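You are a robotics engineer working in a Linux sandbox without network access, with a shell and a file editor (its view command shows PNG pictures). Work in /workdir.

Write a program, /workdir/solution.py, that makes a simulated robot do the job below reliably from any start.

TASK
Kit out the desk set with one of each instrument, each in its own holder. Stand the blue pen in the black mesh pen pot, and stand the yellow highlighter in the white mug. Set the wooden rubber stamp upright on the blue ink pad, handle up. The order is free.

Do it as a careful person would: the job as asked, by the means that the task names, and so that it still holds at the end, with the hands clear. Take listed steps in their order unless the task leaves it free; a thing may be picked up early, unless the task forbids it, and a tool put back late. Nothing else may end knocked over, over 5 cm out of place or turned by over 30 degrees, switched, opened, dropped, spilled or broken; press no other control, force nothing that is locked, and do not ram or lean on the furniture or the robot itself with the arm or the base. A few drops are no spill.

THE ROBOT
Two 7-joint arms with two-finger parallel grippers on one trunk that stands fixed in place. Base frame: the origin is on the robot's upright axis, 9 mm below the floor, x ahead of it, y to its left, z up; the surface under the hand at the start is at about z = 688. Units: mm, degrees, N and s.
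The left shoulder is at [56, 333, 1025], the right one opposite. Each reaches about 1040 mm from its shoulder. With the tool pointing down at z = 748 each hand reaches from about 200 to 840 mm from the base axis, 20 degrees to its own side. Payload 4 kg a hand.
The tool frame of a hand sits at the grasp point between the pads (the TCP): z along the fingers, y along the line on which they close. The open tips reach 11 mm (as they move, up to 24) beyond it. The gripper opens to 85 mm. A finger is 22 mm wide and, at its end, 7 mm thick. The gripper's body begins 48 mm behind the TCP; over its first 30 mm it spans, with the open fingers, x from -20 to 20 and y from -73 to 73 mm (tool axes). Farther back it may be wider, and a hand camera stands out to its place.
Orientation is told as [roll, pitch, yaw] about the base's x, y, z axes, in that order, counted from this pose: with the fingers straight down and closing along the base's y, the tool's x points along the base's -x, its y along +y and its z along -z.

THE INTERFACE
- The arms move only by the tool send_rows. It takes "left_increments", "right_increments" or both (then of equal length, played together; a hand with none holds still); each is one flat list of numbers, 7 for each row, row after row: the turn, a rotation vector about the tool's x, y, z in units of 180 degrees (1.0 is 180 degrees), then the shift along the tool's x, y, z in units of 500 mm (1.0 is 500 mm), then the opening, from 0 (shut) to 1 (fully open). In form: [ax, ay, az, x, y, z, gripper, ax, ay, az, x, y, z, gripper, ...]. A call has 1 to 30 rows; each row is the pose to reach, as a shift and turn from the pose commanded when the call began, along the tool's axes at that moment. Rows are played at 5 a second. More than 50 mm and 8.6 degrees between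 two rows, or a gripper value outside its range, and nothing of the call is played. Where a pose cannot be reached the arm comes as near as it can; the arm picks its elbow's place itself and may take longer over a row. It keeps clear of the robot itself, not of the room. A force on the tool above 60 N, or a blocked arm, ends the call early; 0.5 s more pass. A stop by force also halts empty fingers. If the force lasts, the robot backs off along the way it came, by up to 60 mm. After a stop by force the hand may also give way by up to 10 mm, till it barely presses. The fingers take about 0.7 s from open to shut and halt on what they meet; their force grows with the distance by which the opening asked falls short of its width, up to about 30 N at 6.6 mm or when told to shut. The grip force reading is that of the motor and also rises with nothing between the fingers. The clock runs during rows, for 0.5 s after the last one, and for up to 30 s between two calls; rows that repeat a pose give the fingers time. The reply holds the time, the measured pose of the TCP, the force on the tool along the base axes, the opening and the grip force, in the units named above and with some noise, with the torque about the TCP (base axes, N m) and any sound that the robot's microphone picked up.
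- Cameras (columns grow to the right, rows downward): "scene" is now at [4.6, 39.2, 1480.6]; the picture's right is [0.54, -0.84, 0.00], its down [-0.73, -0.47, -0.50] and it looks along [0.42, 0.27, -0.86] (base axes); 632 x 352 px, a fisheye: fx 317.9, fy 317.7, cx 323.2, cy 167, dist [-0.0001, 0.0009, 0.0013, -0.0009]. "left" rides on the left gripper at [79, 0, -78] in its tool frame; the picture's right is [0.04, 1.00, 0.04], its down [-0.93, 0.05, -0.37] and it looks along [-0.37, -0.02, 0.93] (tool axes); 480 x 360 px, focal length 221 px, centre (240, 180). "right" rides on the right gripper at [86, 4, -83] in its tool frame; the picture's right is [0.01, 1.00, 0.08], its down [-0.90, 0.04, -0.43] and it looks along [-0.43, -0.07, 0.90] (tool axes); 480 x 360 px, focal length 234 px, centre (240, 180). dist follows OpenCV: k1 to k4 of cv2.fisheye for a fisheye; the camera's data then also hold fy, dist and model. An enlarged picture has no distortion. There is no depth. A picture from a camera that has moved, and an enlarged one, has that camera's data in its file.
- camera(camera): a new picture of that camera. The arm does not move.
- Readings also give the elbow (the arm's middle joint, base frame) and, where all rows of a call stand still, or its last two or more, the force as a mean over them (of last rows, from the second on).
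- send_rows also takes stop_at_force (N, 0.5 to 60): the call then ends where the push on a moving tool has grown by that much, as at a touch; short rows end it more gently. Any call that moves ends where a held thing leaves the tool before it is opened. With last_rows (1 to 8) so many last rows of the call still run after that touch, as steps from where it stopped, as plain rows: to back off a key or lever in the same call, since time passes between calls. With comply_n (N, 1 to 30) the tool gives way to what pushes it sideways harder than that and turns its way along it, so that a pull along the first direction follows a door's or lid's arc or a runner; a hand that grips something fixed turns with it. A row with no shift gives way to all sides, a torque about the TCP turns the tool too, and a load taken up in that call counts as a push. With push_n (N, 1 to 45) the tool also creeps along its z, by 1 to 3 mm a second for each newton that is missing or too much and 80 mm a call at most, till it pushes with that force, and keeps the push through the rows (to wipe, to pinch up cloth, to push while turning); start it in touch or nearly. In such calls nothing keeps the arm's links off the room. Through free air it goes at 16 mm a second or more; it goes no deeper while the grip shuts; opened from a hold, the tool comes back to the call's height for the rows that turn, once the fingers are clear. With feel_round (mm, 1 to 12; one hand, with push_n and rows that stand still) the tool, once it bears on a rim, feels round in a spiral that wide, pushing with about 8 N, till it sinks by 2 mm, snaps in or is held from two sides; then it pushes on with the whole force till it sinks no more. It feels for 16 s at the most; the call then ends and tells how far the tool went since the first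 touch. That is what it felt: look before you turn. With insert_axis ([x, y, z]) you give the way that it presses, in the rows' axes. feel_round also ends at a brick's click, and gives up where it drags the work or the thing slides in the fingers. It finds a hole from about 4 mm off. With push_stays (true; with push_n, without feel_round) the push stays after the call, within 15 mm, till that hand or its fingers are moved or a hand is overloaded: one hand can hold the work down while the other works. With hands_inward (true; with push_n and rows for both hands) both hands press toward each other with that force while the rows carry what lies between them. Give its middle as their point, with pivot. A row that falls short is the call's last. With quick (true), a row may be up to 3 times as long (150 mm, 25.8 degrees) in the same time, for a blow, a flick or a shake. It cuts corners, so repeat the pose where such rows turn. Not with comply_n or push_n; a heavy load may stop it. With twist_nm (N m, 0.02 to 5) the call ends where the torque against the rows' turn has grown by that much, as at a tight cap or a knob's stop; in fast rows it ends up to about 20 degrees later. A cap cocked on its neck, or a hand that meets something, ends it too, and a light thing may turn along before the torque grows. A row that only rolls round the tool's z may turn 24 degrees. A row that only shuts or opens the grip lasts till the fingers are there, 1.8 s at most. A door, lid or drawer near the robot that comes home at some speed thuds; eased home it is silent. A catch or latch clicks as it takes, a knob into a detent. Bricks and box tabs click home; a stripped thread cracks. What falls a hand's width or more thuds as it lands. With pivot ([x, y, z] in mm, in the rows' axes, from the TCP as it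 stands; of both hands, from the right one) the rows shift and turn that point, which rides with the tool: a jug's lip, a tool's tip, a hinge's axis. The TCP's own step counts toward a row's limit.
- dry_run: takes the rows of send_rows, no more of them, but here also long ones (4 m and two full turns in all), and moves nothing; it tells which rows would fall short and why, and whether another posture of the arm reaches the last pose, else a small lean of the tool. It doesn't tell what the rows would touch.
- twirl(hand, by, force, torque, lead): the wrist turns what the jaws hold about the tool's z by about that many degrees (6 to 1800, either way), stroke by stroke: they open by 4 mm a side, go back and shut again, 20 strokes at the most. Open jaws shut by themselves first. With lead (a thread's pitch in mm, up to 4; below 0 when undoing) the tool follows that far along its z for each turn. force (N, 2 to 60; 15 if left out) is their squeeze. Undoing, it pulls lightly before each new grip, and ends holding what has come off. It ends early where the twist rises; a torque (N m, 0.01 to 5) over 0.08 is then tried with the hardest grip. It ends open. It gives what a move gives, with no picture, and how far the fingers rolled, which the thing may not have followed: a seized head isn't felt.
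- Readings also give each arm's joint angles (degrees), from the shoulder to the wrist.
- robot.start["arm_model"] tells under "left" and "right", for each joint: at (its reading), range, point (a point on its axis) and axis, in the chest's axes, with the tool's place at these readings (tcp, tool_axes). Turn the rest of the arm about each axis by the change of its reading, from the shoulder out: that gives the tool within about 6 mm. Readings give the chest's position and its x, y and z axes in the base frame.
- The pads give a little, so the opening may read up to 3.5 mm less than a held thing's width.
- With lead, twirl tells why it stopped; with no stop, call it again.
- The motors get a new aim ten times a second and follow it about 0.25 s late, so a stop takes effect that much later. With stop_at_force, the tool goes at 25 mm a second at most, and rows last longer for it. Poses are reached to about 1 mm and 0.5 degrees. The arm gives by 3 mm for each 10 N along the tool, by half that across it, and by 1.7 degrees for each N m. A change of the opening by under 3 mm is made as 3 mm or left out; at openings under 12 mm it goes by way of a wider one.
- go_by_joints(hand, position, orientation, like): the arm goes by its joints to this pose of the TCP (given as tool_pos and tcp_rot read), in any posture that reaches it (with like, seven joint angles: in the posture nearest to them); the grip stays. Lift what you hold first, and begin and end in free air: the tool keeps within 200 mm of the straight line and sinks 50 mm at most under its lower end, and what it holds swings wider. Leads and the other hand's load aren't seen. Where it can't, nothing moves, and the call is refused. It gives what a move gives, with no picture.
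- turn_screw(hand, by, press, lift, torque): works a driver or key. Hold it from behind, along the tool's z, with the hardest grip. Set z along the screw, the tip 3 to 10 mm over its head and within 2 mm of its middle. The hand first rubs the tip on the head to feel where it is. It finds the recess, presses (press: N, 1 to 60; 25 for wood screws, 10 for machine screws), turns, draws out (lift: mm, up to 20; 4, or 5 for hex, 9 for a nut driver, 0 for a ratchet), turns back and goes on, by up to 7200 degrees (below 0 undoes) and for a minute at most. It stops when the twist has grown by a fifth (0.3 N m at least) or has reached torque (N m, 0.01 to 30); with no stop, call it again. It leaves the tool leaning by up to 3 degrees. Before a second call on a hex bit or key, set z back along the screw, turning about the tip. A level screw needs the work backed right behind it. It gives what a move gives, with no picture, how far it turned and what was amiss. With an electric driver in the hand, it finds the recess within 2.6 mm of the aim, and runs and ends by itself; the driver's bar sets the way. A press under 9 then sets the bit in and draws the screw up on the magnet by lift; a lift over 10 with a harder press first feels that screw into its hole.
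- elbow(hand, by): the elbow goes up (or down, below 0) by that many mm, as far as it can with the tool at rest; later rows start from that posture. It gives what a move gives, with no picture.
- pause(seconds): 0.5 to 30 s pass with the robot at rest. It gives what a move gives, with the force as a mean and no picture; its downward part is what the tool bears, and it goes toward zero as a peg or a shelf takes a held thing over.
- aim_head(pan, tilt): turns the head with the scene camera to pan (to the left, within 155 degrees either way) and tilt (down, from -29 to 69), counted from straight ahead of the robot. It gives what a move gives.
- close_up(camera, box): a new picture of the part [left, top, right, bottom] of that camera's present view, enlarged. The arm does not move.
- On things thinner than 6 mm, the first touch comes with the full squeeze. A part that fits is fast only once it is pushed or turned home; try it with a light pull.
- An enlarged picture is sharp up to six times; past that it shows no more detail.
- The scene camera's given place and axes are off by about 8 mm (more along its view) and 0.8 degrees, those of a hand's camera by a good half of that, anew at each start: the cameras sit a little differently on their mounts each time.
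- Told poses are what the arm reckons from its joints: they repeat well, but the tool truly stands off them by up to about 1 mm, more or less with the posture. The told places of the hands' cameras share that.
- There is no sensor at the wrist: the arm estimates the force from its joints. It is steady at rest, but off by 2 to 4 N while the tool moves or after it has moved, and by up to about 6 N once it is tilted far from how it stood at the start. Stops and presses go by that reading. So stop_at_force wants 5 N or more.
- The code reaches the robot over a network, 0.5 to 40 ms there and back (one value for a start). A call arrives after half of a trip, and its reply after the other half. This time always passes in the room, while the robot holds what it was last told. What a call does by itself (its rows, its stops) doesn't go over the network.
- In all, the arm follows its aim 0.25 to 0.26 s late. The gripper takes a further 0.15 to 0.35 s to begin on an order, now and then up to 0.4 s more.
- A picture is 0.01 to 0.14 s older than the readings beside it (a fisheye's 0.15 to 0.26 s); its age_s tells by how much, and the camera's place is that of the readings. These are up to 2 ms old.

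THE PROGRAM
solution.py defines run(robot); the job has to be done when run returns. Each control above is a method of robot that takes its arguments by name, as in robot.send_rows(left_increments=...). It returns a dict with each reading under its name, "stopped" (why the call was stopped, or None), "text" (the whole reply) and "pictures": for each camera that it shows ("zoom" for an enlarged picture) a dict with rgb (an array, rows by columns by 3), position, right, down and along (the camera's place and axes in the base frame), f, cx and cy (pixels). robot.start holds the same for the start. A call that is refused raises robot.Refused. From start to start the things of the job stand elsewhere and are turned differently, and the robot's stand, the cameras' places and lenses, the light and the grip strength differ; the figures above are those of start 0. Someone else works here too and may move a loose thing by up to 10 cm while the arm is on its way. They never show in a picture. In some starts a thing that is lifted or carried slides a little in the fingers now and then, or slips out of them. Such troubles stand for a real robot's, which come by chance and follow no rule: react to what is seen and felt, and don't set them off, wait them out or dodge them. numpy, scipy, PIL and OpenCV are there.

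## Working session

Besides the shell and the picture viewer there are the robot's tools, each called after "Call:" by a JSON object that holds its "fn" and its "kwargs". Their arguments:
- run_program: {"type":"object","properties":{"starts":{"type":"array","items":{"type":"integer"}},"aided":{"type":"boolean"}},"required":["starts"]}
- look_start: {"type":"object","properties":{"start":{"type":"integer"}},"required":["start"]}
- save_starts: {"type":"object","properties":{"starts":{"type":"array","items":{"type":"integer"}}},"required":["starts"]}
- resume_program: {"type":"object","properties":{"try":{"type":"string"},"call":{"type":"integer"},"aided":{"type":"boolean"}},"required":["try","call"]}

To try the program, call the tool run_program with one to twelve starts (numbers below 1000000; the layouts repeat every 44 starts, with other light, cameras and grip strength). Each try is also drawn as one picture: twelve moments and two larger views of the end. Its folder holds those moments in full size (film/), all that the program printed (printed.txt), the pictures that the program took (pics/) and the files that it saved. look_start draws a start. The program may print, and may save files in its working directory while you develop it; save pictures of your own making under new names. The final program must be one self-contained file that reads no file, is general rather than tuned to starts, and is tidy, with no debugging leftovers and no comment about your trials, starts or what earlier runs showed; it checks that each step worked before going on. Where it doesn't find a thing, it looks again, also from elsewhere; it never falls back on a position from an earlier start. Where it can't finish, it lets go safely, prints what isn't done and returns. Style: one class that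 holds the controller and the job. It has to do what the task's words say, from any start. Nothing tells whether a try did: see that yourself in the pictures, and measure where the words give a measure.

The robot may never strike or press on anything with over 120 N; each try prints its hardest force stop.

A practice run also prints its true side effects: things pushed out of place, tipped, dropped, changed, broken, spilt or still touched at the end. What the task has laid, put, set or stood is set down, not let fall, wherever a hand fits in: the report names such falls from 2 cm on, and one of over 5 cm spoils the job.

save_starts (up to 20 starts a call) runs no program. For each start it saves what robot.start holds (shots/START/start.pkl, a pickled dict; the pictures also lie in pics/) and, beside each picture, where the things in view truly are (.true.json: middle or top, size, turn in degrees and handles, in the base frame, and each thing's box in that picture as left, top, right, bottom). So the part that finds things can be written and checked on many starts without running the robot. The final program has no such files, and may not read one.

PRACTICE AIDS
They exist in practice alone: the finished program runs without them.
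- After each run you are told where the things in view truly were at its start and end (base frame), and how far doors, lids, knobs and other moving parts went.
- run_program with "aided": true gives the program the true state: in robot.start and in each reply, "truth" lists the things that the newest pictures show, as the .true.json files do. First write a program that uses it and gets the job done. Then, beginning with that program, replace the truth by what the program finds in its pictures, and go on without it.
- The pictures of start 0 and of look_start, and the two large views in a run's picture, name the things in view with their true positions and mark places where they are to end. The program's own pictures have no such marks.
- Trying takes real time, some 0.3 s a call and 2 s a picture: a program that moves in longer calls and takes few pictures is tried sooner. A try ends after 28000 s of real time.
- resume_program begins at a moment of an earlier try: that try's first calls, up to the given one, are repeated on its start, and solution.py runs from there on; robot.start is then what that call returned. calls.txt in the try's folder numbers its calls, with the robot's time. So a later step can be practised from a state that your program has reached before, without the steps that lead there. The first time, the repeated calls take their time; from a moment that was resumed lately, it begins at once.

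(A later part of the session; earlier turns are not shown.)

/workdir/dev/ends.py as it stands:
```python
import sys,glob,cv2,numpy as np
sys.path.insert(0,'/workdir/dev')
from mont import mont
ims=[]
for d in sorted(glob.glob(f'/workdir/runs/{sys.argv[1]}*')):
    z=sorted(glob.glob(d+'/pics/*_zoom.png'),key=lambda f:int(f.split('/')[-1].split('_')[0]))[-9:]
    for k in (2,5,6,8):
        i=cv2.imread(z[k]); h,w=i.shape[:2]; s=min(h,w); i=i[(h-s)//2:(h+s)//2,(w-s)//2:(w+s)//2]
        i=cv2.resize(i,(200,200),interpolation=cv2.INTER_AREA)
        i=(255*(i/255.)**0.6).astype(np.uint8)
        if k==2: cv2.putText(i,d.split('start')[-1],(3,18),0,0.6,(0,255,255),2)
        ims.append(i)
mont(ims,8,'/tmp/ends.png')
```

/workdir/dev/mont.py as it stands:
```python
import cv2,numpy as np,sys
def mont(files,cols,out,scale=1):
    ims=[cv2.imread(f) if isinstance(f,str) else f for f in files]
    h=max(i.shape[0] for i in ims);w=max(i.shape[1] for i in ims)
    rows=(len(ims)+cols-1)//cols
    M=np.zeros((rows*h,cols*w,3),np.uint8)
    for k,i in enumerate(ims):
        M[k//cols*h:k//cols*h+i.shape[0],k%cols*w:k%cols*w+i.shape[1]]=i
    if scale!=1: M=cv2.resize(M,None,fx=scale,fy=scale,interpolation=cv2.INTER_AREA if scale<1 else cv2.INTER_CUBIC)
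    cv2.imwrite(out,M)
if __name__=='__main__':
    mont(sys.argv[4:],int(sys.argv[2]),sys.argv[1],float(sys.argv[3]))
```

Call:
{"fn": "run_program", "kwargs": {"starts": [32,33,34,35,36,37,38,39,40,41,42,43], "aided": false}}

```text
start 32: the program ran to its end; ended at 390 s after 376 calls; force stops 0; side effects: none; picture: runs/028_start32/film.png
truly, at the start (base frame, mm): pen middle [308.0, 176.0, 789.0], turned 130.0 degrees; pen pot middle [430.0, -155.0, 836.0], turned 98.0 degrees; highlighter middle [415.0, -703.0, 792.0], turned 55.0 degrees; mug middle [536.0, -131.0, 835.0], turned 98.0 degrees; rubber stamp middle [652.0, 86.0, 825.0], turned -72.0 degrees; ink pad top [548.0, -297.0, 802.0], turned 98.0 degrees; out tray middle [501.0, -234.0, 816.0], turned -172.0 degrees; ink pad middle [511.0, -302.0, 796.0], turned 98.0 degrees
truly, at the end (base frame, mm): pen middle [444.0, -175.0, 860.0], turned 118.0 degrees; pen pot middle [430.0, -155.0, 836.0], turned 98.0 degrees; highlighter middle [551.0, -163.0, 855.0], turned 134.0 degrees; mug middle [536.0, -131.0, 835.0], turned 98.0 degrees; rubber stamp middle [547.0, -296.0, 843.0], turned -83.0 degrees; ink pad top [548.0, -297.0, 802.0], turned 98.0 degrees; surface cleaner trigger middle [434.0, 683.0, 1023.0], turned to -0.0 degrees (shut 0.0, open 20.0); surface cleaner middle [451.0, 648.0, 927.0], turned -64.0 degrees; sponge middle [341.0, 493.0, 801.0]
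truly, parts that move: surface cleaner trigger turns from 0 (shut) to 20 (open) degrees: -0 at the start, -0 to -0 on the way, -0 at the end; right stationery cupboard door turns from 0 (shut) to 108 (open) degrees: 0 at the start, 0 to 0 on the way, 0 at the end; middle stationery cupboard door turns from 0 (shut) to 108 (open) degrees: 0 at the start, 0 to 0 on the way, 0 at the end
Setback: the highlighter has slipped from the fingers
Done: stamp to the ink pad
Done: highlighter to the mug
Done: pen to the pen pot

start 33: the program ran to its end; ended at 456 s after 456 calls; force stops 0; side effects: none; picture: runs/028_start33/film.png
truly, at the start (base frame, mm): pen middle [438.0, 326.0, 785.0], turned 69.0 degrees; pen pot middle [527.0, 6.0, 833.0], turned 95.0 degrees; highlighter middle [393.0, -317.0, 789.0], turned 158.0 degrees; mug middle [639.0, 26.0, 838.0], turned 95.0 degrees; rubber stamp middle [650.0, 179.0, 821.0], turned -82.0 degrees; ink pad top [642.0, -148.0, 798.0], turned 95.0 degrees
truly, at the end (base frame, mm): pen middle [553.0, 14.0, 859.0], turned -167.0 degrees; pen pot middle [528.0, 6.0, 833.0], turned 95.0 degrees; highlighter middle [647.0, -15.0, 861.0], turned -74.0 degrees; mug middle [639.0, 26.0, 838.0], turned 95.0 degrees; rubber stamp middle [640.0, -148.0, 839.0], turned -85.0 degrees; ink pad top [642.0, -148.0, 798.0], turned 95.0 degrees; surface cleaner trigger middle [625.0, 812.0, 1020.0], turned to -0.0 degrees (shut 0.0, open 20.0); magazine file middle [622.0, -666.0, 934.0], turned -89.0 degrees; sponge middle [570.0, 547.0, 797.0]
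truly, parts that move: surface cleaner trigger turns from 0 (shut) to 20 (open) degrees: -0 at the start, -0 to -0 on the way, -0 at the end; right stationery cupboard door turns from 0 (shut) to 108 (open) degrees: 0 at the start, 0 to 0 on the way, 0 at the end; middle stationery cupboard door turns from 0 (shut) to 108 (open) degrees: 0 at the start, 0 to 0 on the way, 0 at the end
Setback: the highlighter is no longer where it was
Done: stamp to the ink pad
Done: highlighter to the mug
Done: pen to the pen pot

start 34: the program ran to its end; ended at 341 s after 337 calls; force stops 0; side effects: none; picture: runs/028_start34/film.png
truly, at the start (base frame, mm): pen middle [635.0, 185.0, 782.0], turned -94.0 degrees; pen pot middle [512.0, -51.0, 834.0], turned 82.0 degrees; highlighter middle [306.0, -543.0, 787.0], turned -89.0 degrees; mug middle [635.0, -59.0, 835.0], turned 82.0 degrees; rubber stamp middle [437.0, 280.0, 819.0], turned -166.0 degrees; ink pad top [591.0, -242.0, 798.0], turned 82.0 degrees; sponge middle [395.0, 420.0, 795.0]
truly, at the end (base frame, mm): pen middle [539.0, -44.0, 860.0], turned -164.0 degrees; pen pot middle [512.0, -51.0, 834.0], turned 82.0 degrees; highlighter middle [653.0, -73.0, 857.0], turned -163.0 degrees; mug middle [635.0, -59.0, 835.0], turned 82.0 degrees; rubber stamp middle [590.0, -241.0, 839.0], turned 82.0 degrees; ink pad top [591.0, -242.0, 798.0], turned 82.0 degrees; surface cleaner trigger middle [450.0, 591.0, 1019.0], turned to -0.0 degrees (shut 0.0, open 20.0); surface cleaner middle [475.0, 561.0, 922.0], turned -50.0 degrees; sponge middle [395.0, 420.0, 795.0]
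truly, parts that move: surface cleaner trigger turns from 0 (shut) to 20 (open) degrees: -0 at the start, -0 to -0 on the way, -0 at the end; right stationery cupboard door turns from 0 (shut) to 108 (open) degrees: 0 at the start, 0 to 0 on the way, 0 at the end
Done: stamp to the ink pad
Done: highlighter to the mug
Done: pen to the pen pot

start 35: the program ran to its end; ended at 357 s after 345 calls; force stops 0; side effects: none; picture: runs/028_start35/film.png
truly, at the start (base frame, mm): pen middle [434.0, 64.0, 709.0], turned -7.0 degrees; pen pot middle [451.0, -53.0, 758.0], turned 86.0 degrees; highlighter middle [508.0, -549.0, 712.0], turned 111.0 degrees; mug middle [551.0, -50.0, 756.0], turned 86.0 degrees; rubber stamp middle [563.0, 271.0, 741.0], turned -121.0 degrees; ink pad top [530.0, -203.0, 720.0], turned 86.0 degrees; ink pad middle [497.0, -201.0, 715.0], turned 86.0 degrees; out tray middle [501.0, -137.0, 733.0], turned 176.0 degrees; surface cleaner trigger middle [456.0, 526.0, 922.0], turned to -0.0 degrees (shut 0.0, open 20.0); sponge middle [409.0, 417.0, 719.0]
truly, at the end (base frame, mm): pen middle [472.0, -73.0, 783.0], turned 138.0 degrees; pen pot middle [452.0, -54.0, 758.0], turned 87.0 degrees; highlighter middle [565.0, -54.0, 777.0], turned 44.0 degrees; mug middle [551.0, -50.0, 756.0], turned 86.0 degrees; rubber stamp middle [529.0, -201.0, 758.0], turned -94.0 degrees; ink pad top [530.0, -203.0, 720.0], turned 86.0 degrees; surface cleaner trigger middle [456.0, 526.0, 922.0], turned to -0.0 degrees (shut 0.0, open 20.0); surface cleaner middle [491.0, 520.0, 835.0], turned -10.0 degrees
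truly, parts that move: surface cleaner trigger turns from 0 (shut) to 20 (open) degrees: -0 at the start, -0 to -0 on the way, -0 at the end; right stationery cupboard door turns from 0 (shut) to 108 (open) degrees: 0 at the start, 0 to 0 on the way, 0 at the end; middle stationery cupboard door turns from 0 (shut) to 108 (open) degrees: 0 at the start, 0 to 0 on the way, 0 at the end; left stationery cupboard door turns from 0 (shut) to 108 (open) degrees: 0 at the start, 0 to 0 on the way, 0 at the end
Setback: the pen is no longer where it was
Done: stamp to the ink pad
Done: highlighter to the mug
Done: pen to the pen pot

start 36: the program ran to its end; ended at 545 s after 508 calls; force stops 0; side effects: none; picture: runs/028_start36/film.png
truly, at the start (base frame, mm): pen middle [353.0, 453.0, 793.0], turned 81.0 degrees; pen pot middle [493.0, 64.0, 841.0], turned 85.0 degrees; highlighter middle [601.0, -447.0, 796.0], turned -78.0 degrees; mug middle [610.0, 61.0, 840.0], turned 85.0 degrees; rubber stamp middle [403.0, 223.0, 829.0], turned -8.0 degrees; ink pad top [581.0, -115.0, 806.0], turned 85.0 degrees; ink pad middle [541.0, -111.0, 800.0], turned 85.0 degrees; out tray middle [547.0, -37.0, 822.0], turned 175.0 degrees; sponge middle [510.0, 471.0, 805.0]
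truly, at the end (base frame, mm): pen middle [520.0, 58.0, 866.0], turned 170.0 degrees; pen pot middle [493.0, 64.0, 841.0], turned 85.0 degrees; highlighter middle [614.0, 62.0, 860.0], turned -105.0 degrees; mug middle [610.0, 61.0, 840.0], turned 85.0 degrees; rubber stamp middle [582.0, -114.0, 848.0], turned -92.0 degrees; ink pad top [581.0, -115.0, 806.0], turned 85.0 degrees; surface cleaner trigger middle [572.0, 618.0, 1028.0], turned to -0.0 degrees (shut 0.0, open 20.0); surface cleaner middle [565.0, 579.0, 931.0], turned -101.0 degrees; sponge middle [510.0, 471.0, 805.0]
truly, parts that move: surface cleaner trigger turns from 0 (shut) to 20 (open) degrees: -0 at the start, -0 to -0 on the way, -0 at the end; left stationery cupboard door turns from 0 (shut) to 108 (open) degrees: 0 at the start, 0 to 0 on the way, 0 at the end
Setback: the stamp has slipped from the fingers
Setback: the pen has slipped from the fingers
Done: stamp to the ink pad
Done: highlighter to the mug
Done: pen to the pen pot

start 37: the program ran to its end; ended at 405 s after 353 calls; force stops 0; side effects: none; picture: runs/028_start37/film.png
truly, at the start (base frame, mm): pen middle [315.0, 258.0, 771.0], turned -113.0 degrees; pen pot middle [391.0, 72.0, 824.0], turned 89.0 degrees; highlighter middle [450.0, -434.0, 775.0], turned 55.0 degrees; mug middle [510.0, 79.0, 821.0], turned 89.0 degrees; rubber stamp middle [488.0, 404.0, 807.0], turned -100.0 degrees; ink pad top [494.0, -102.0, 785.0], turned 89.0 degrees; ink pad middle [454.0, -102.0, 778.0], turned 89.0 degrees; out tray middle [455.0, -26.0, 800.0], turned 179.0 degrees; sponge middle [339.0, 441.0, 782.0]
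truly, at the end (base frame, mm): pen middle [386.0, 43.0, 851.0], turned 77.0 degrees; pen pot middle [391.0, 70.0, 824.0], turned 89.0 degrees; highlighter middle [528.0, 48.0, 843.0], turned -28.0 degrees; mug middle [510.0, 79.0, 821.0], turned 89.0 degrees; rubber stamp middle [491.0, -104.0, 826.0], turned -88.0 degrees; ink pad top [494.0, -102.0, 785.0], turned 89.0 degrees; surface cleaner trigger middle [428.0, 697.0, 1003.0], turned to -0.0 degrees (shut 0.0, open 20.0); surface cleaner middle [446.0, 663.0, 908.0], turned -61.0 degrees; sponge middle [339.0, 441.0, 782.0]
truly, parts that move: surface cleaner trigger turns from 0 (shut) to 20 (open) degrees: -0 at the start, -0 to -0 on the way, -0 at the end; right stationery cupboard door turns from 0 (shut) to 108 (open) degrees: 0 at the start, 0 to 0 on the way, 0 at the end; left stationery cupboard door turns from 0 (shut) to 108 (open) degrees: 0 at the start, 0 to 0 on the way, 0 at the end
Setback: the highlighter is no longer where it was
Done: stamp to the ink pad
Done: highlighter to the mug
Done: pen to the pen pot

start 38: the program ran to its end; ended at 362 s after 357 calls; force stops 0; side effects: none; picture: runs/028_start38/film.png
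truly, at the start (base frame, mm): pen middle [443.0, 358.0, 753.0], turned 121.0 degrees; pen pot middle [452.0, 110.0, 804.0], turned 89.0 degrees; highlighter middle [589.0, -376.0, 757.0], turned 47.0 degrees; mug middle [568.0, 118.0, 805.0], turned 89.0 degrees; rubber stamp middle [663.0, 272.0, 788.0], turned 38.0 degrees; ink pad top [552.0, -60.0, 765.0], turned 89.0 degrees; ink pad middle [513.0, -59.0, 759.0], turned 89.0 degrees; out tray middle [514.0, 15.0, 782.0], turned 179.0 degrees
truly, at the end (base frame, mm): pen middle [448.0, 112.0, 817.0], turned -31.0 degrees; pen pot middle [452.0, 110.0, 804.0], turned 89.0 degrees; highlighter middle [560.0, 117.0, 827.0], turned -72.0 degrees; mug middle [568.0, 118.0, 805.0], turned 89.0 degrees; rubber stamp middle [549.0, -59.0, 806.0], turned 86.0 degrees; ink pad top [552.0, -60.0, 765.0], turned 89.0 degrees; surface cleaner trigger middle [512.0, 788.0, 981.0], turned to -0.0 degrees (shut 0.0, open 20.0); magazine file middle [552.0, -630.0, 897.0], turned -76.0 degrees
truly, parts that move: surface cleaner trigger turns from 0 (shut) to 20 (open) degrees: -0 at the start, -0 to -0 on the way, -0 at the end
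Done: stamp to the ink pad
Done: highlighter to the mug
Done: pen to the pen pot

start 39: the program ran to its end; ended at 1865 s after 1085 calls; force stops 0; side effects: none; picture: runs/028_start39/film.png
truly, at the start (base frame, mm): pen middle [356.0, 223.0, 694.0], turned 99.0 degrees; pen pot middle [482.0, -115.0, 741.0], turned 97.0 degrees; highlighter middle [397.0, -302.0, 698.0], turned 95.0 degrees; mug middle [583.0, -94.0, 741.0], turned 97.0 degrees; rubber stamp middle [676.0, 97.0, 726.0], turned -107.0 degrees; ink pad top [586.0, -253.0, 706.0], turned 97.0 degrees; surface cleaner trigger middle [490.0, 379.0, 900.0], turned to -0.0 degrees (shut 0.0, open 20.0); surface cleaner middle [510.0, 351.0, 816.0], turned -54.0 degrees; ink pad middle [555.0, -257.0, 700.0], turned 97.0 degrees; out tray middle [547.0, -192.0, 720.0], turned -173.0 degrees; sponge middle [431.0, 275.0, 705.0]
truly, at the end (base frame, mm): pen middle [505.0, -103.0, 764.0], turned -148.0 degrees; pen pot middle [482.0, -115.0, 741.0], turned 97.0 degrees; highlighter middle [397.0, -302.0, 698.0], turned 95.0 degrees; mug middle [583.0, -94.0, 741.0], turned 97.0 degrees; rubber stamp middle [583.0, -254.0, 742.0], turned 105.0 degrees; ink pad top [586.0, -253.0, 706.0], turned 97.0 degrees; surface cleaner trigger middle [490.0, 379.0, 900.0], turned to -0.0 degrees (shut 0.0, open 20.0)
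truly, parts that move: surface cleaner trigger turns from 0 (shut) to 20 (open) degrees: -0 at the start, -0 to -0 on the way, -0 at the end; middle stationery cupboard door turns from 0 (shut) to 108 (open) degrees: 0 at the start, 0 to 0 on the way, 0 at the end; left stationery cupboard door turns from 0 (shut) to 108 (open) degrees: 0 at the start, 0 to 0 on the way, 0 at the end
Setback: something is in the fingers' way at the pen
Setback: the pen has slipped from the fingers
Done: stamp to the ink pad
NOT DONE: highlighter to the mug
Done: pen to the pen pot

start 40: the program ran to its end; ended at 384 s after 370 calls; force stops 0; side effects: none; picture: runs/028_start40/film.png
truly, at the start (base frame, mm): pen middle [402.0, 330.0, 757.0], turned 78.0 degrees; pen pot middle [496.0, 105.0, 809.0], turned 100.0 degrees; highlighter middle [496.0, -306.0, 759.0], turned -30.0 degrees; mug middle [603.0, 132.0, 802.0], turned 100.0 degrees; rubber stamp middle [606.0, 494.0, 792.0], turned 79.0 degrees; ink pad top [623.0, -35.0, 769.0], turned 100.0 degrees; sponge middle [523.0, 396.0, 768.0]
truly, at the end (base frame, mm): pen middle [495.0, 77.0, 836.0], turned -91.0 degrees; pen pot middle [495.0, 104.0, 809.0], turned 100.0 degrees; highlighter middle [620.0, 129.0, 822.0], turned -129.0 degrees; mug middle [603.0, 132.0, 802.0], turned 100.0 degrees; rubber stamp middle [623.0, -35.0, 809.0], turned 101.0 degrees; ink pad top [623.0, -35.0, 769.0], turned 100.0 degrees; surface cleaner trigger middle [597.0, 701.0, 985.0], turned to -0.0 degrees (shut 0.0, open 20.0); surface cleaner middle [604.0, 663.0, 891.0], turned -79.0 degrees
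truly, parts that move: surface cleaner trigger turns from 0 (shut) to 20 (open) degrees: -0 at the start, -0 to -0 on the way, -0 at the end; middle stationery cupboard door turns from 0 (shut) to 108 (open) degrees: 0 at the start, 0 to 0 on the way, 0 at the end; left stationery cupboard door turns from 0 (shut) to 108 (open) degrees: 0 at the start, 0 to 0 on the way, 0 at the end
Setback: the pen has slipped from the fingers
Done: stamp to the ink pad
Done: highlighter to the mug
Done: pen to the pen pot

start 41: the program ran to its end; ended at 310 s after 326 calls; force stops 0; side effects: none; picture: runs/028_start41/film.png
truly, at the start (base frame, mm): pen middle [390.0, 231.0, 687.0], turned -174.0 degrees; pen pot middle [411.0, 66.0, 729.0], turned 88.0 degrees; highlighter middle [348.0, -273.0, 690.0], turned 166.0 degrees; mug middle [505.0, 71.0, 731.0], turned 88.0 degrees; rubber stamp middle [512.0, 254.0, 718.0], turned 83.0 degrees; ink pad top [488.0, -73.0, 698.0], turned 88.0 degrees
truly, at the end (base frame, mm): pen middle [422.0, 85.0, 750.0], turned -120.0 degrees; pen pot middle [411.0, 66.0, 729.0], turned 88.0 degrees; highlighter middle [521.0, 45.0, 751.0], turned 151.0 degrees; mug middle [505.0, 71.0, 731.0], turned 88.0 degrees; rubber stamp middle [486.0, -74.0, 734.0], turned 88.0 degrees; ink pad top [488.0, -73.0, 698.0], turned 88.0 degrees; surface cleaner trigger middle [534.0, 631.0, 890.0], turned to -0.0 degrees (shut 0.0, open 20.0)
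truly, parts that move: surface cleaner trigger turns from 0 (shut) to 20 (open) degrees: -0 at the start, -0 to -0 on the way, -0 at the end; middle stationery cupboard door turns from 0 (shut) to 108 (open) degrees: 0 at the start, 0 to 0 on the way, 0 at the end; right stationery cupboard door turns from 0 (shut) to 108 (open) degrees: 0 at the start, 0 to 0 on the way, 0 at the end; left stationery cupboard door turns from 0 (shut) to 108 (open) degrees: 0 at the start, 0 to 0 on the way, 0 at the end
Done: stamp to the ink pad
Done: highlighter to the mug
Done: pen to the pen pot

start 42: the program ran to its end; ended at 356 s after 341 calls; force stops 0; side effects: none; picture: runs/028_start42/film.png
truly, at the start (base frame, mm): pen middle [456.0, 281.0, 760.0], turned -175.0 degrees; pen pot middle [490.0, 83.0, 806.0], turned 93.0 degrees; highlighter middle [454.0, -314.0, 763.0], turned -161.0 degrees; mug middle [603.0, 92.0, 805.0], turned 93.0 degrees; rubber stamp middle [579.0, 292.0, 795.0], turned 78.0 degrees; ink pad top [594.0, -81.0, 773.0], turned 92.0 degrees
truly, at the end (base frame, mm): pen middle [486.0, 109.0, 830.0], turned 104.0 degrees; pen pot middle [490.0, 85.0, 806.0], turned 93.0 degrees; highlighter middle [601.0, 94.0, 825.0], turned -81.0 degrees; mug middle [603.0, 92.0, 805.0], turned 93.0 degrees; rubber stamp middle [590.0, -84.0, 813.0], turned 93.0 degrees; ink pad top [594.0, -81.0, 773.0], turned 92.0 degrees; surface cleaner trigger middle [459.0, 721.0, 987.0], turned to -0.0 degrees (shut 0.0, open 20.0); surface cleaner middle [496.0, 713.0, 894.0], turned -13.0 degrees
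truly, parts that move: surface cleaner trigger turns from 0 (shut) to 20 (open) degrees: -0 at the start, -0 to -0 on the way, -0 at the end
Done: stamp to the ink pad
Done: highlighter to the mug
Done: pen to the pen pot

start 43: the program ran to its end; ended at 461 s after 419 calls; force stops 0; side effects: none; picture: runs/028_start43/film.png
truly, at the start (base frame, mm): pen middle [657.0, 280.0, 693.0], turned 171.0 degrees; pen pot middle [552.0, -5.0, 739.0], turned 87.0 degrees; highlighter middle [450.0, -367.0, 697.0], turned -124.0 degrees; mug middle [658.0, -2.0, 741.0], turned 87.0 degrees; rubber stamp middle [760.0, 219.0, 726.0], turned 151.0 degrees; ink pad top [636.0, -164.0, 706.0], turned 87.0 degrees; sponge middle [574.0, 381.0, 704.0]; ink pad middle [602.0, -163.0, 700.0], turned 87.0 degrees; out tray middle [605.0, -95.0, 720.0], turned 177.0 degrees; surface cleaner trigger middle [657.0, 558.0, 902.0], turned to -0.0 degrees (shut 0.0, open 20.0)
truly, at the end (base frame, mm): pen middle [549.0, 16.0, 762.0], turned 102.0 degrees; pen pot middle [552.0, -6.0, 739.0], turned 87.0 degrees; highlighter middle [663.0, 0.0, 761.0], turned 77.0 degrees; mug middle [658.0, -2.0, 741.0], turned 87.0 degrees; rubber stamp middle [634.0, -165.0, 743.0], turned 88.0 degrees; ink pad top [636.0, -164.0, 706.0], turned 87.0 degrees
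truly, parts that move: surface cleaner trigger turns from 0 (shut) to 20 (open) degrees: -0 at the start, -0 to -0 on the way, -0 at the end; right stationery cupboard door turns from 0 (shut) to 108 (open) degrees: 0 at the start, 0 to 0 on the way, 0 at the end; left stationery cupboard door turns from 0 (shut) to 108 (open) degrees: 0 at the start, 0 to 0 on the way, 0 at the end
Setback: there is no clear way for the arm
Setback: the pen is no longer where it was
Done: stamp to the ink pad
Done: highlighter to the mug
Done: pen to the pen pot
```

View /workdir/runs/028_start39/film.png

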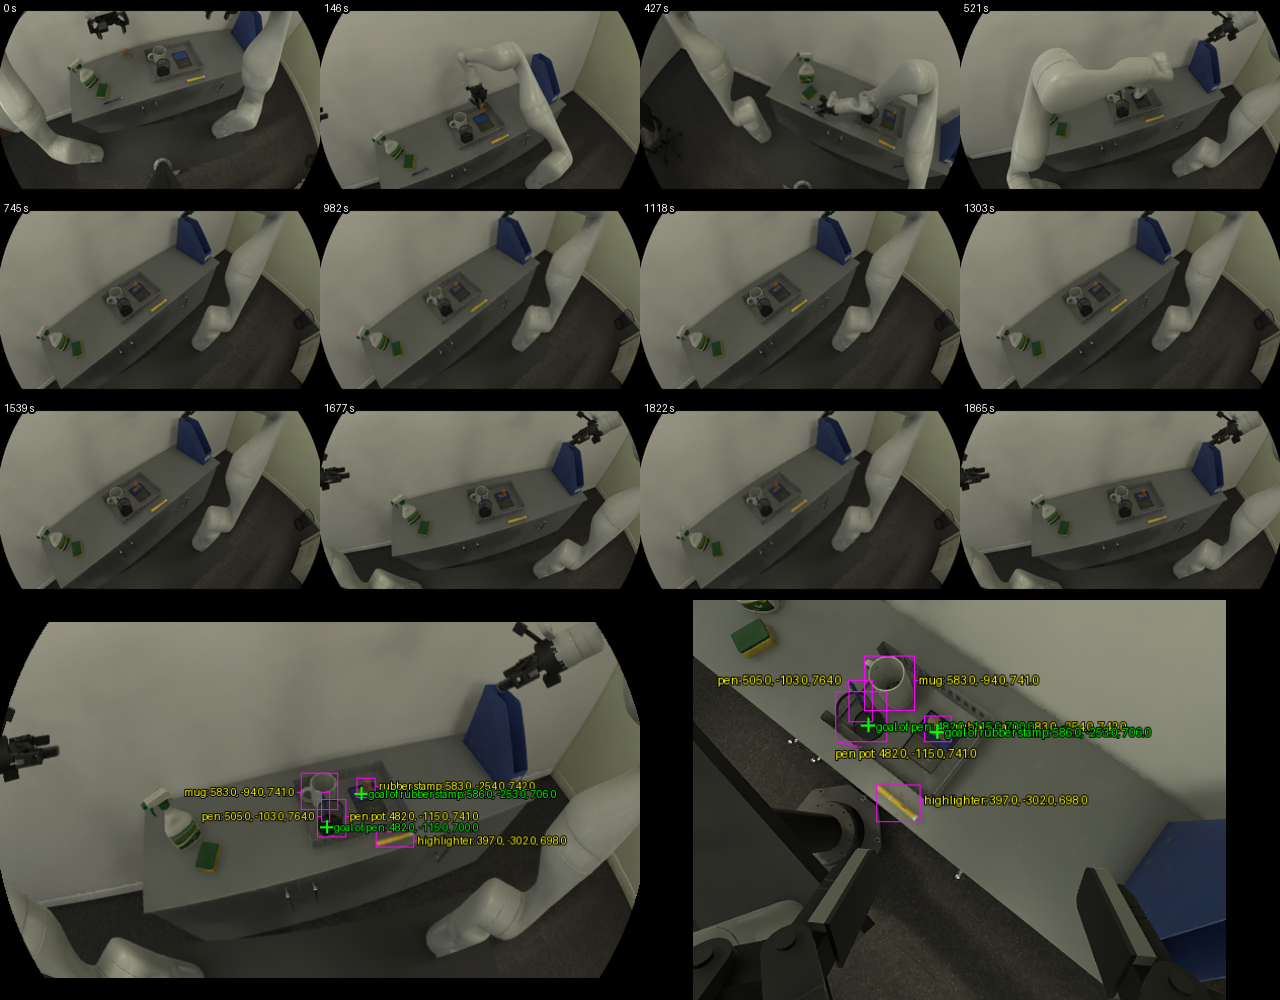

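```bash
cd /workdir && python3 dev/ends.py 028; ls runs/028_start39 | head; ls runs/028_start39/pics | wc -l; cut -c1-200 runs/028_start39/calls.txt | sed -n 170,330p
```

```text
calls.txt
film
film.png
pics
printed.txt
solution.py
654
170 153.0 s close_up
171 153.0 s close_up
172 154.0 s aim_head
173 154.0 s camera
174 154.0 s close_up
175 154.1 s close_up
176 154.1 s close_up
177 155.1 s aim_head
178 155.1 s camera
179 155.2 s close_up
180 156.8 s send_rows
181 156.8 s camera
182 156.8 s close_up
183 156.8 s close_up
184 157.9 s aim_head
185 157.9 s camera
186 157.9 s close_up
187 157.9 s close_up
188 157.9 s close_up
189 159.0 s aim_head
190 159.0 s camera
191 159.0 s close_up
192 160.2 s send_rows
193 162.9 s send_rows
194 166.6 s send_rows
195 168.3 s send_rows
196 170.6 s send_rows
197 170.6 s close_up
198 170.6 s close_up
199 171.6 s aim_head
200 171.6 s camera
201 171.6 s close_up
202 174.0 s go_by_joints
203 176.2 s go_by_joints
204 178.3 s go_by_joints
205 180.2 s send_rows
206 187.8 s send_rows
207 190.4 s go_by_joints
208 193.0 s go_by_joints
209 195.5 s go_by_joints
210 197.9 s go_by_joints
211 200.3 s go_by_joints
212 202.6 s send_rows
213 204.7 s send_rows
214 209.4 s send_rows
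215 210.3 s send_rows
216 212.6 s send_rows
217 214.9 s send_rows
218 217.4 s go_by_joints
219 219.8 s go_by_joints
220 222.2 s go_by_joints
221 224.7 s go_by_joints
222 227.1 s go_by_joints
223 229.2 s send_rows
224 229.2 s close_up
225 229.2 s close_up
226 230.4 s aim_head
227 230.4 s camera
228 230.4 s close_up
229 237.7 s send_rows
230 240.3 s go_by_joints
231 242.9 s go_by_joints
232 245.5 s go_by_joints
233 248.1 s go_by_joints
234 250.5 s go_by_joints
235 252.6 s send_rows
236 254.7 s send_rows
237 259.6 s send_rows
238 260.5 s send_rows
239 262.7 s send_rows
240 265.0 s send_rows
241 267.4 s go_by_joints
242 269.8 s go_by_joints
243 272.3 s go_by_joints
244 274.7 s go_by_joints
245 277.1 s go_by_joints
246 279.4 s send_rows
247 281.1 s go_by_joints
248 282.8 s go_by_joints
249 282.8 s close_up
250 284.6 s go_by_joints
251 284.6 s close_up
252 286.7 s go_by_joints
253 288.6 s go_by_joints
254 290.7 s go_by_joints
255 292.8 s go_by_joints
256 295.5 s go_by_joints
257 297.0 s go_by_joints
258 297.0 s close_up
259 299.9 s go_by_joints
260 302.5 s go_by_joints
261 305.4 s go_by_joints
262 305.4 s close_up
263 308.8 s go_by_joints
264 311.3 s go_by_joints
265 314.0 s go_by_joints
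266 316.6 s go_by_joints
267 323.6 s send_rows
268 326.0 s go_by_joints
269 328.5 s go_by_joints
270 330.9 s go_by_joints
271 333.3 s go_by_joints
272 335.9 s go_by_joints
273 338.2 s send_rows
274 340.3 s send_rows
275 345.2 s send_rows
276 346.1 s send_rows
277 348.3 s send_rows
278 350.6 s send_rows
279 353.1 s go_by_joints
280 355.5 s go_by_joints
281 357.9 s go_by_joints
282 360.3 s go_by_joints
283 362.8 s go_by_joints
284 365.1 s send_rows
285 368.6 s send_rows
286 370.3 s go_by_joints
287 372.0 s go_by_joints
288 373.7 s go_by_joints
289 375.4 s go_by_joints
290 376.9 s go_by_joints
291 376.9 s close_up
292 378.8 s send_rows
293 378.8 s close_up
294 380.8 s send_rows
295 380.8 s close_up
296 383.3 s send_rows
297 384.2 s send_rows
298 386.2 s send_rows
299 388.2 s pause
300 389.0 s go_by_joints
301 390.7 s send_rows
302 393.0 s send_rows
303 394.5 s go_by_joints
304 396.0 s go_by_joints
305 397.9 s go_by_joints
306 399.7 s go_by_joints
307 401.4 s go_by_joints
308 403.3 s send_rows
309 403.3 s close_up
310 403.3 s close_up
311 405.1 s aim_head
312 405.1 s camera
313 405.1 s close_up
314 409.1 s send_rows
315 411.8 s go_by_joints
316 414.1 s go_by_joints
317 418.2 s go_by_joints
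318 418.2 s close_up
319 420.2 s send_rows
320 420.2 s close_up
321 422.1 s send_rows
322 422.1 s close_up
323 426.8 s send_rows
324 427.7 s send_rows
325 427.8 s close_up
326 429.7 s send_rows
327 429.7 s camera
328 431.0 s send_rows
329 433.0 s pause
330 433.8 s go_by_joints
```

View /tmp/ends.png

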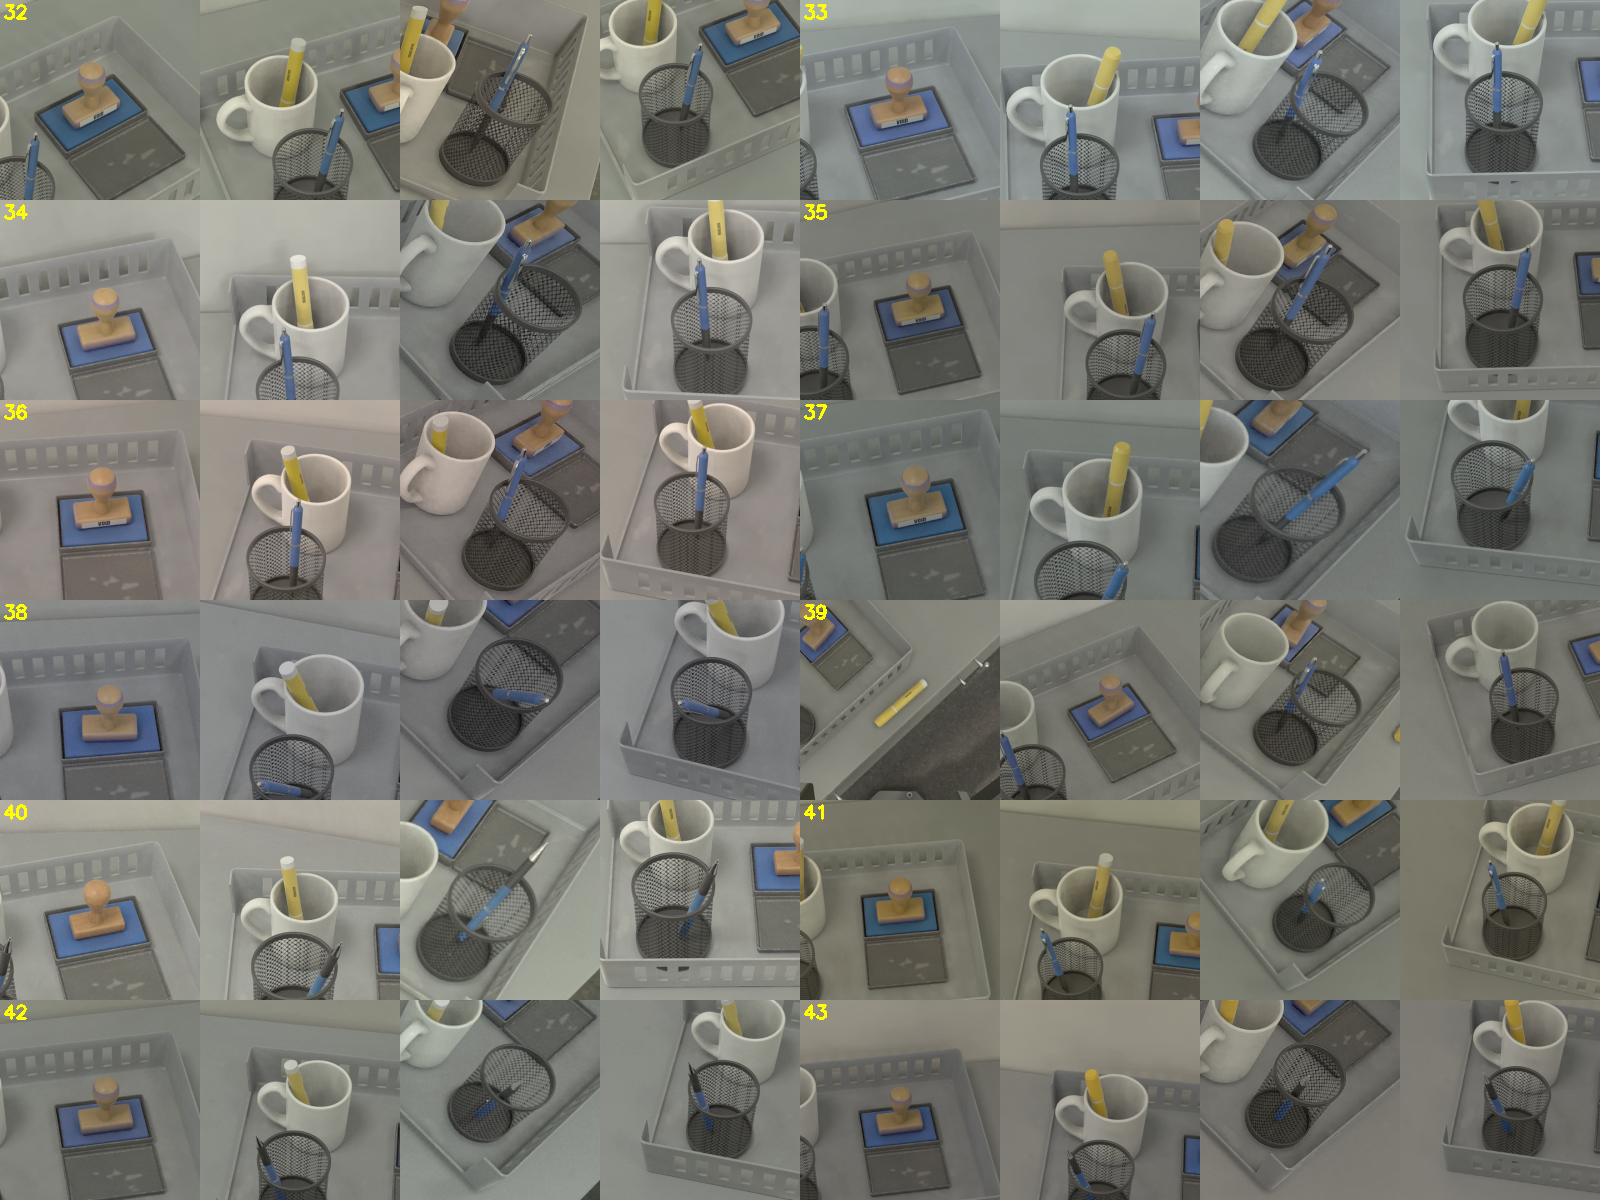

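```bash
cd /workdir && cat src/z_debug.py; cat dev/replay.py; ls dev; ls runs/027_start97
```

```text
# ======================= DEV ONLY
import time, pickle, traceback
np.set_printoptions(precision=1, suppress=True, linewidth=200)
TN = {STAMP: 'rubber stamp', PAD: 'ink pad_top', 'tray': 'out tray'}
import builtins
SB = Counter()
DBG = open('dbg.txt', 'w')
def print(*a):
    builtins.print(*a, file=DBG, flush=True)
    if str(a[0]).startswith(('NOT', 'Trace')): builtins.print(str(a[0])[-300:])
    if str(a[0]).startswith('Setback'): SB[a[0][9:]] += 1
class Tap:
    def __init__(s, robot):
        s.r = robot; s.start = robot.start; s.Refused = robot.Refused; s.log = []; s.T = {}; s.t = 0; s.upd(robot.start)
    def upd(s, r):
        s.t = r.get('time', s.t)
        for t in r.get('truth') or []:
            n = t['name'] + ('_top' if 'top' in t else ''); o = s.T.get(n); s.T[n] = t
            if o and 'centre' in t and n not in ('pen', 'highlighter', 'rubber stamp') and np.linalg.norm(np.subtract(t['centre'], o['centre'])) > 1.5:
                print('   !!! moved', n, np.subtract(t['centre'], o['centre']), round(t.get('yaw', 0) - o.get('yaw', 0)))
    def __getattr__(s, n):
        def f(**kw):
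            try: r = getattr(s.r, n)(**kw)
            except s.Refused as e:
                s.log.append((n, kw, str(e))); raise
            s.upd(r); c = dict(r); c.pop('text', None)
            c['pictures'] = {k: dict(p, rgb=cv2.imencode('.png', p['rgb'], [cv2.IMWRITE_PNG_COMPRESSION, 1])[1]) for k, p in (r.get('pictures') or {}).items()}
            s.log.append((n, kw, c))
            if r.get('stopped') and 'changed' not in r['stopped']: print(f'   #{len(s.log)} {n} STOP', r['stopped'][:150])
            if n == 'go_by_joints' and not r.get('stopped'):
                d = np.array(r[kw['hand'] + '_joint angles']) - kw['like']
                if np.abs(d).max() > 12: print('   posture off', d, np.array(kw['like']))
            return r
        return f
def versus(K, th):
    u = K.robot.T.get(TN.get(th.name, th.name))
    o = f"{th.name} {middle_of(th)} yaw {heading(th.axes[:, 0]):.0f} zz {th.axes[2, 2]:.2f} sz {th.size:.0f} m {getattr(th, 'match', 0):.2f}"
    if u: o += f" ERR {middle_of(th) - np.array(u.get('centre', u.get('top')))} dyaw {wrap(heading(th.axes[:, 0]) - u['yaw']):.0f} tilt {u.get('tilt')}"
    return o
def cupv(K, c):
    u = K.robot.T.get(c.name); o = f"{c.name} {c.place} r {c.radius:.1f} m {c.match:.2f}"
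    if u: o += f" ERR {np.r_[(c.place - u['centre'] + turn(UP, u['yaw'])[:, 0] * (u['size'][0] - u['size'][1]) / 2)[:2], c.rim - u['foot_top_z'][1]]}"
    return o
def tap(name, show):
    g = getattr(DeskKitter, name)
    def f(K, *a, **k):
        t = time.process_time(); r = g(K, *a, **k)
        print(f"#{len(K.robot.log)} t{K.robot.t:.0f} {name}({time.process_time() - t:.1f}s)", show(K, r, *a)); return r
    setattr(DeskKitter, name, f)
def pitch(h):
    d = -h.axes[:, 2] if h.name == STAMP else h.axes[:, 0] * np.sign((h.place - h.pinch) @ h.axes[:, 0])
    return np.degrees(np.arctan2(d[0], d[2]))
tap('survey', lambda K, r: f"{vars(K.top)} tray {K.things['tray'].place} {K.things['tray'].size:.0f} m {K.things['tray'].match:.2f} clutter {[int(b.top - K.top.height) for c in CLUTTER for b in K.obstacles[c]]} " + versus(K, K.things[PAD]))
tap('find_cup', lambda K, r, *a: cupv(K, r) + f' n{len(a[1])}')
tap('find_loose', lambda K, r, n, v: versus(K, r) if r else n + ' NONE')
tap('find_at_cup', lambda K, r, *a: (versus(K, r) if r else 'NONE') + str([v.camera for v in a[-1]]))
tap('find_on_pad', lambda K, r, *a: (versus(K, r) if r else 'NONE') + str([v.camera for v in a[-1]]))
tap('follow', lambda K, r, *a: versus(K, r))
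tap('follow_holder', lambda K, r, n, v: f"{r} " + (versus(K, K.things[PAD]) if n == PAD else ''))
tap('plan_nudge', lambda K, r, t: f"{r.hand} {r.cost:.0f} start {r.start} shift {r.shift} z {r.axes[:, 2]} x {r.axes[:, 0]}")
tap('plan', lambda K, r, t: t.name + ' NONE' if r is None else f"{t.name} {r.hand} cost {r.cost:.1f} gripcost {r.grip.cost:.1f} pitch {pitch(r.grip):.0f} open {r.opening:.0f} aside {bool(r.spots)} q {r.joints.round()}")
tap('descend', lambda K, r, h, *a: f"{r:.1f} F {K.readings[h + '_contact_force']} {bool(K.readings['stopped'])}")
tap('pick_up', lambda K, r, t, p: f"gap {K.gap(p.hand)} of {grip_width(t):.1f} held {K.held[p.hand].place}")
tap('inspect_hold', lambda K, r, h: f"gap {K.gap(h)} held {K.held[h].place} pitch {pitch(K.held[h]):.1f} " + versus(K, carried(K.held[h], *K.pose(h))))
tap('let_go', lambda K, r, h: '')
def run(robot):
    R = Tap(robot)
    try: DeskKitter(R).run()
    except Exception: print(traceback.format_exc())
    pickle.dump((robot.start, R.log), open('log.pkl', 'wb'))
    if SB: builtins.print(dict(SB))
    print('calls', len(R.log), 'time', R.t)
import sys,glob,types,pickle,time,os,cv2,numpy as np
sys.path.insert(0,'/workdir/dev'); from mont import mont
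np.set_printoptions(precision=1,suppress=True,linewidth=200)
def build():
    src=''.join(open(f).read() for f in sorted(glob.glob('/workdir/src/[a-y]_*.py')))
    m=types.ModuleType('sol'); open('/tmp/sol.py','w').write(src); exec(compile(src,'/tmp/sol.py','exec'),m.__dict__); return m
S=build()
class Ref(Exception): pass
def dec(r):
    r=dict(r); r['pictures']={k:dict(p,rgb=cv2.imdecode(p['rgb'],1)) for k,p in r['pictures'].items()}; return r
class Replay:
    Refused=Ref
    def __init__(s,d): s.start,s.L=pickle.load(open(f'/workdir/runs/{d}/log.pkl','rb')); s.i=0
    def __getattr__(s,n):
        def f(**kw):
            m,k,r=s.L[s.i]; s.i+=1; assert m==n,(s.i,m,n)
            if isinstance(r,str): raise Ref(r)
            return dec(r)
        return f
def state(K): return {k:v for k,v in vars(K).items() if k!='robot'}
def restore(d):
    K=object.__new__(S.DeskKitter); vars(K).update(fallen=set(),tried=S.Counter(),random=np.random.default_rng(0)); vars(K).update(d)
    for t in K.things.values(): vars(t).setdefault("cup",None)
    c=K.obstacles.pop("clutter",None)
    if c is not None:
        h=lambda b:b.top-K.top.height
        K.obstacles[S.FILE]=[b for b in c if b.outline[:,1].mean()<0]; K.obstacles[S.SPONGE]=[b for b in c if h(b)<70]; K.obstacles[S.TALL]=[b for b in c if h(b)>70 and b.outline[:,1].mean()>0]
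    K.note_pad(K.things["ink pad"]); return K
def draw(K,title=''):
    im=np.full((330,640,3),255,np.uint8); px=lambda P:np.round(np.c_[960-np.array(P)[:,1],1000-np.array(P)[:,0]]/3).astype(np.int32)
    for n,bs in K.obstacles.items():
        for b in bs: cv2.polylines(im,[px(b.outline)],True,(0,0,255) if n in S.CLUTTER else (0,0,0))
    cv2.putText(im,title+str([int(b.top-K.top.height) for c in S.CLUTTER for b in K.obstacles[c]]),(5,15),0,.5,(255,0,0)); return im
def views_of(d,K=None,a=0,b=420):
    st,L=pickle.load(open(f'/workdir/runs/{d}/log.pkl','rb'))
    K=K or restore(pickle.load(open('/workdir/maps/'+d.split('start')[1]+'.pkl','rb'))); K.readings=st; V=[]; T={}
    for i,(n,kw,r) in enumerate(L,1):
        if isinstance(r,str): continue
        for t in r.get('truth') or []: T[t['name']+('_top' if 'top' in t else '')]=t
        if i>b: break
        if n in("camera","close_up"):
            if i<a: continue
            p=list(dec(r)['pictures'].values())[0]
            if 'dist' in p: continue
            v=K.view_from(kw['camera'],p); v.rgb=p['rgb']; v.i=i; v.plain=n=='camera'; v.T=dict(T); v.readings=K.readings; V.append(v)
        else: K.readings=r
    return K,V
if __name__=='__main__':
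    os.makedirs('/workdir/maps',exist_ok=True); out=[]
    for d in sys.argv[1:]:
        K=S.DeskKitter(Replay(d)); K.survey(); K.readings.pop('pictures'); pickle.dump(state(K),open('/workdir/maps/'+d.split('start')[1]+'.pkl','wb')); out.append(draw(K,d))
    mont(out,3,'/workdir/dev/m1.png')
arm.py
base.py
chk.py
col.py
collect.py
data.py
drops.py
e1.py
e2.py
ed.py
ends.py
final_021.py
final_028.py
fing.py
geo.py
lg.py
m1.png
m2.png
m3.png
mk.sh
mkv.py
mont.py
off.py
off2.py
prof.py
rel.py
replay.py
showlog.py
src_016
src_017
src_019
src_020
src_024
src_027
st.py
summ.py
t1.py
t10.py
t11.py
t12.py
t13.py
t14.py
t15.py
t2.py
t20.py
t21.py
t22.py
t23.py
t24.py
t25.py
t26.py
t27.py
t28.py
t3.py
t4.py
t5.py
t6.py
t7.py
t8.py
t9.py
zz_reseat.py
calls.txt
dbg.txt
film
film.png
log.pkl
pics
printed.txt
solution.py
```

```bash
cd /workdir && cat > src/zz_cap.py <<'E'

_g = Tap.__getattr__
def _cap(s, n):
    if len(s.log) > 335: raise KeyError('cap')
    return _g(s, n)
Tap.__getattr__ = _cap
E
cat src/[a-z]_*.py src/zz_cap.py > solution.py; mv src/zz_cap.py dev/; python3 -c "import solution"; rm -rf __pycache__
```

```text
(no output)
```

Call:
{"fn": "run_program", "kwargs": {"starts": [39], "aided": true}}

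```text
start 39: the program ran to its end; ended at 446 s after 336 calls; force stops 0; side effects: pen is still touched; picture: runs/029_start39/film.png
truly, at the start (base frame, mm): pen middle [356.0, 223.0, 694.0], turned 99.0 degrees; pen pot middle [482.0, -115.0, 741.0], turned 97.0 degrees; highlighter middle [397.0, -302.0, 698.0], turned 95.0 degrees; mug middle [583.0, -94.0, 741.0], turned 97.0 degrees; rubber stamp middle [676.0, 97.0, 726.0], turned -107.0 degrees; ink pad top [586.0, -253.0, 706.0], turned 97.0 degrees; surface cleaner trigger middle [490.0, 379.0, 900.0], turned to -0.0 degrees (shut 0.0, open 20.0); surface cleaner middle [510.0, 351.0, 816.0], turned -54.0 degrees; ink pad middle [555.0, -257.0, 700.0], turned 97.0 degrees; out tray middle [547.0, -192.0, 720.0], turned -173.0 degrees; sponge middle [431.0, 275.0, 705.0]
truly, at the end (base frame, mm): pen middle [497.0, -140.0, 916.0], turned 68.0 degrees; pen pot middle [482.0, -115.0, 741.0], turned 97.0 degrees; highlighter middle [397.0, -302.0, 698.0], turned 95.0 degrees; mug middle [583.0, -94.0, 741.0], turned 97.0 degrees; rubber stamp middle [587.0, -254.0, 742.0], turned 96.0 degrees; ink pad top [586.0, -253.0, 706.0], turned 97.0 degrees; out tray middle [547.0, -192.0, 720.0], turned -173.0 degrees; ink pad middle [555.0, -257.0, 700.0], turned 97.0 degrees; surface cleaner trigger middle [490.0, 379.0, 900.0], turned to -0.0 degrees (shut 0.0, open 20.0)
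truly, parts that move: surface cleaner trigger turns from 0 (shut) to 20 (open) degrees: -0 at the start, -0 to -0 on the way, -0 at the end; middle stationery cupboard door turns from 0 (shut) to 108 (open) degrees: 0 at the start, 0 to 0 on the way, 0 at the end; left stationery cupboard door turns from 0 (shut) to 108 (open) degrees: 0 at the start, 0 to 0 on the way, 0 at the end
.py", line 749, in zoom
    self.readings = self.robot.aim_head(pan=float(heading(sight)), tilt=float(tilt))
                    ^^^^^^^^^^^^^^^^^^^
  File "solution.py", line 1995, in _cap
    if len(s.log) > 335: raise KeyError('cap')
                         ^^^^^^^^^^^^^^^^^^^^^
KeyError: 'cap'

{'the pen has slipped from the fingers': 1}
```

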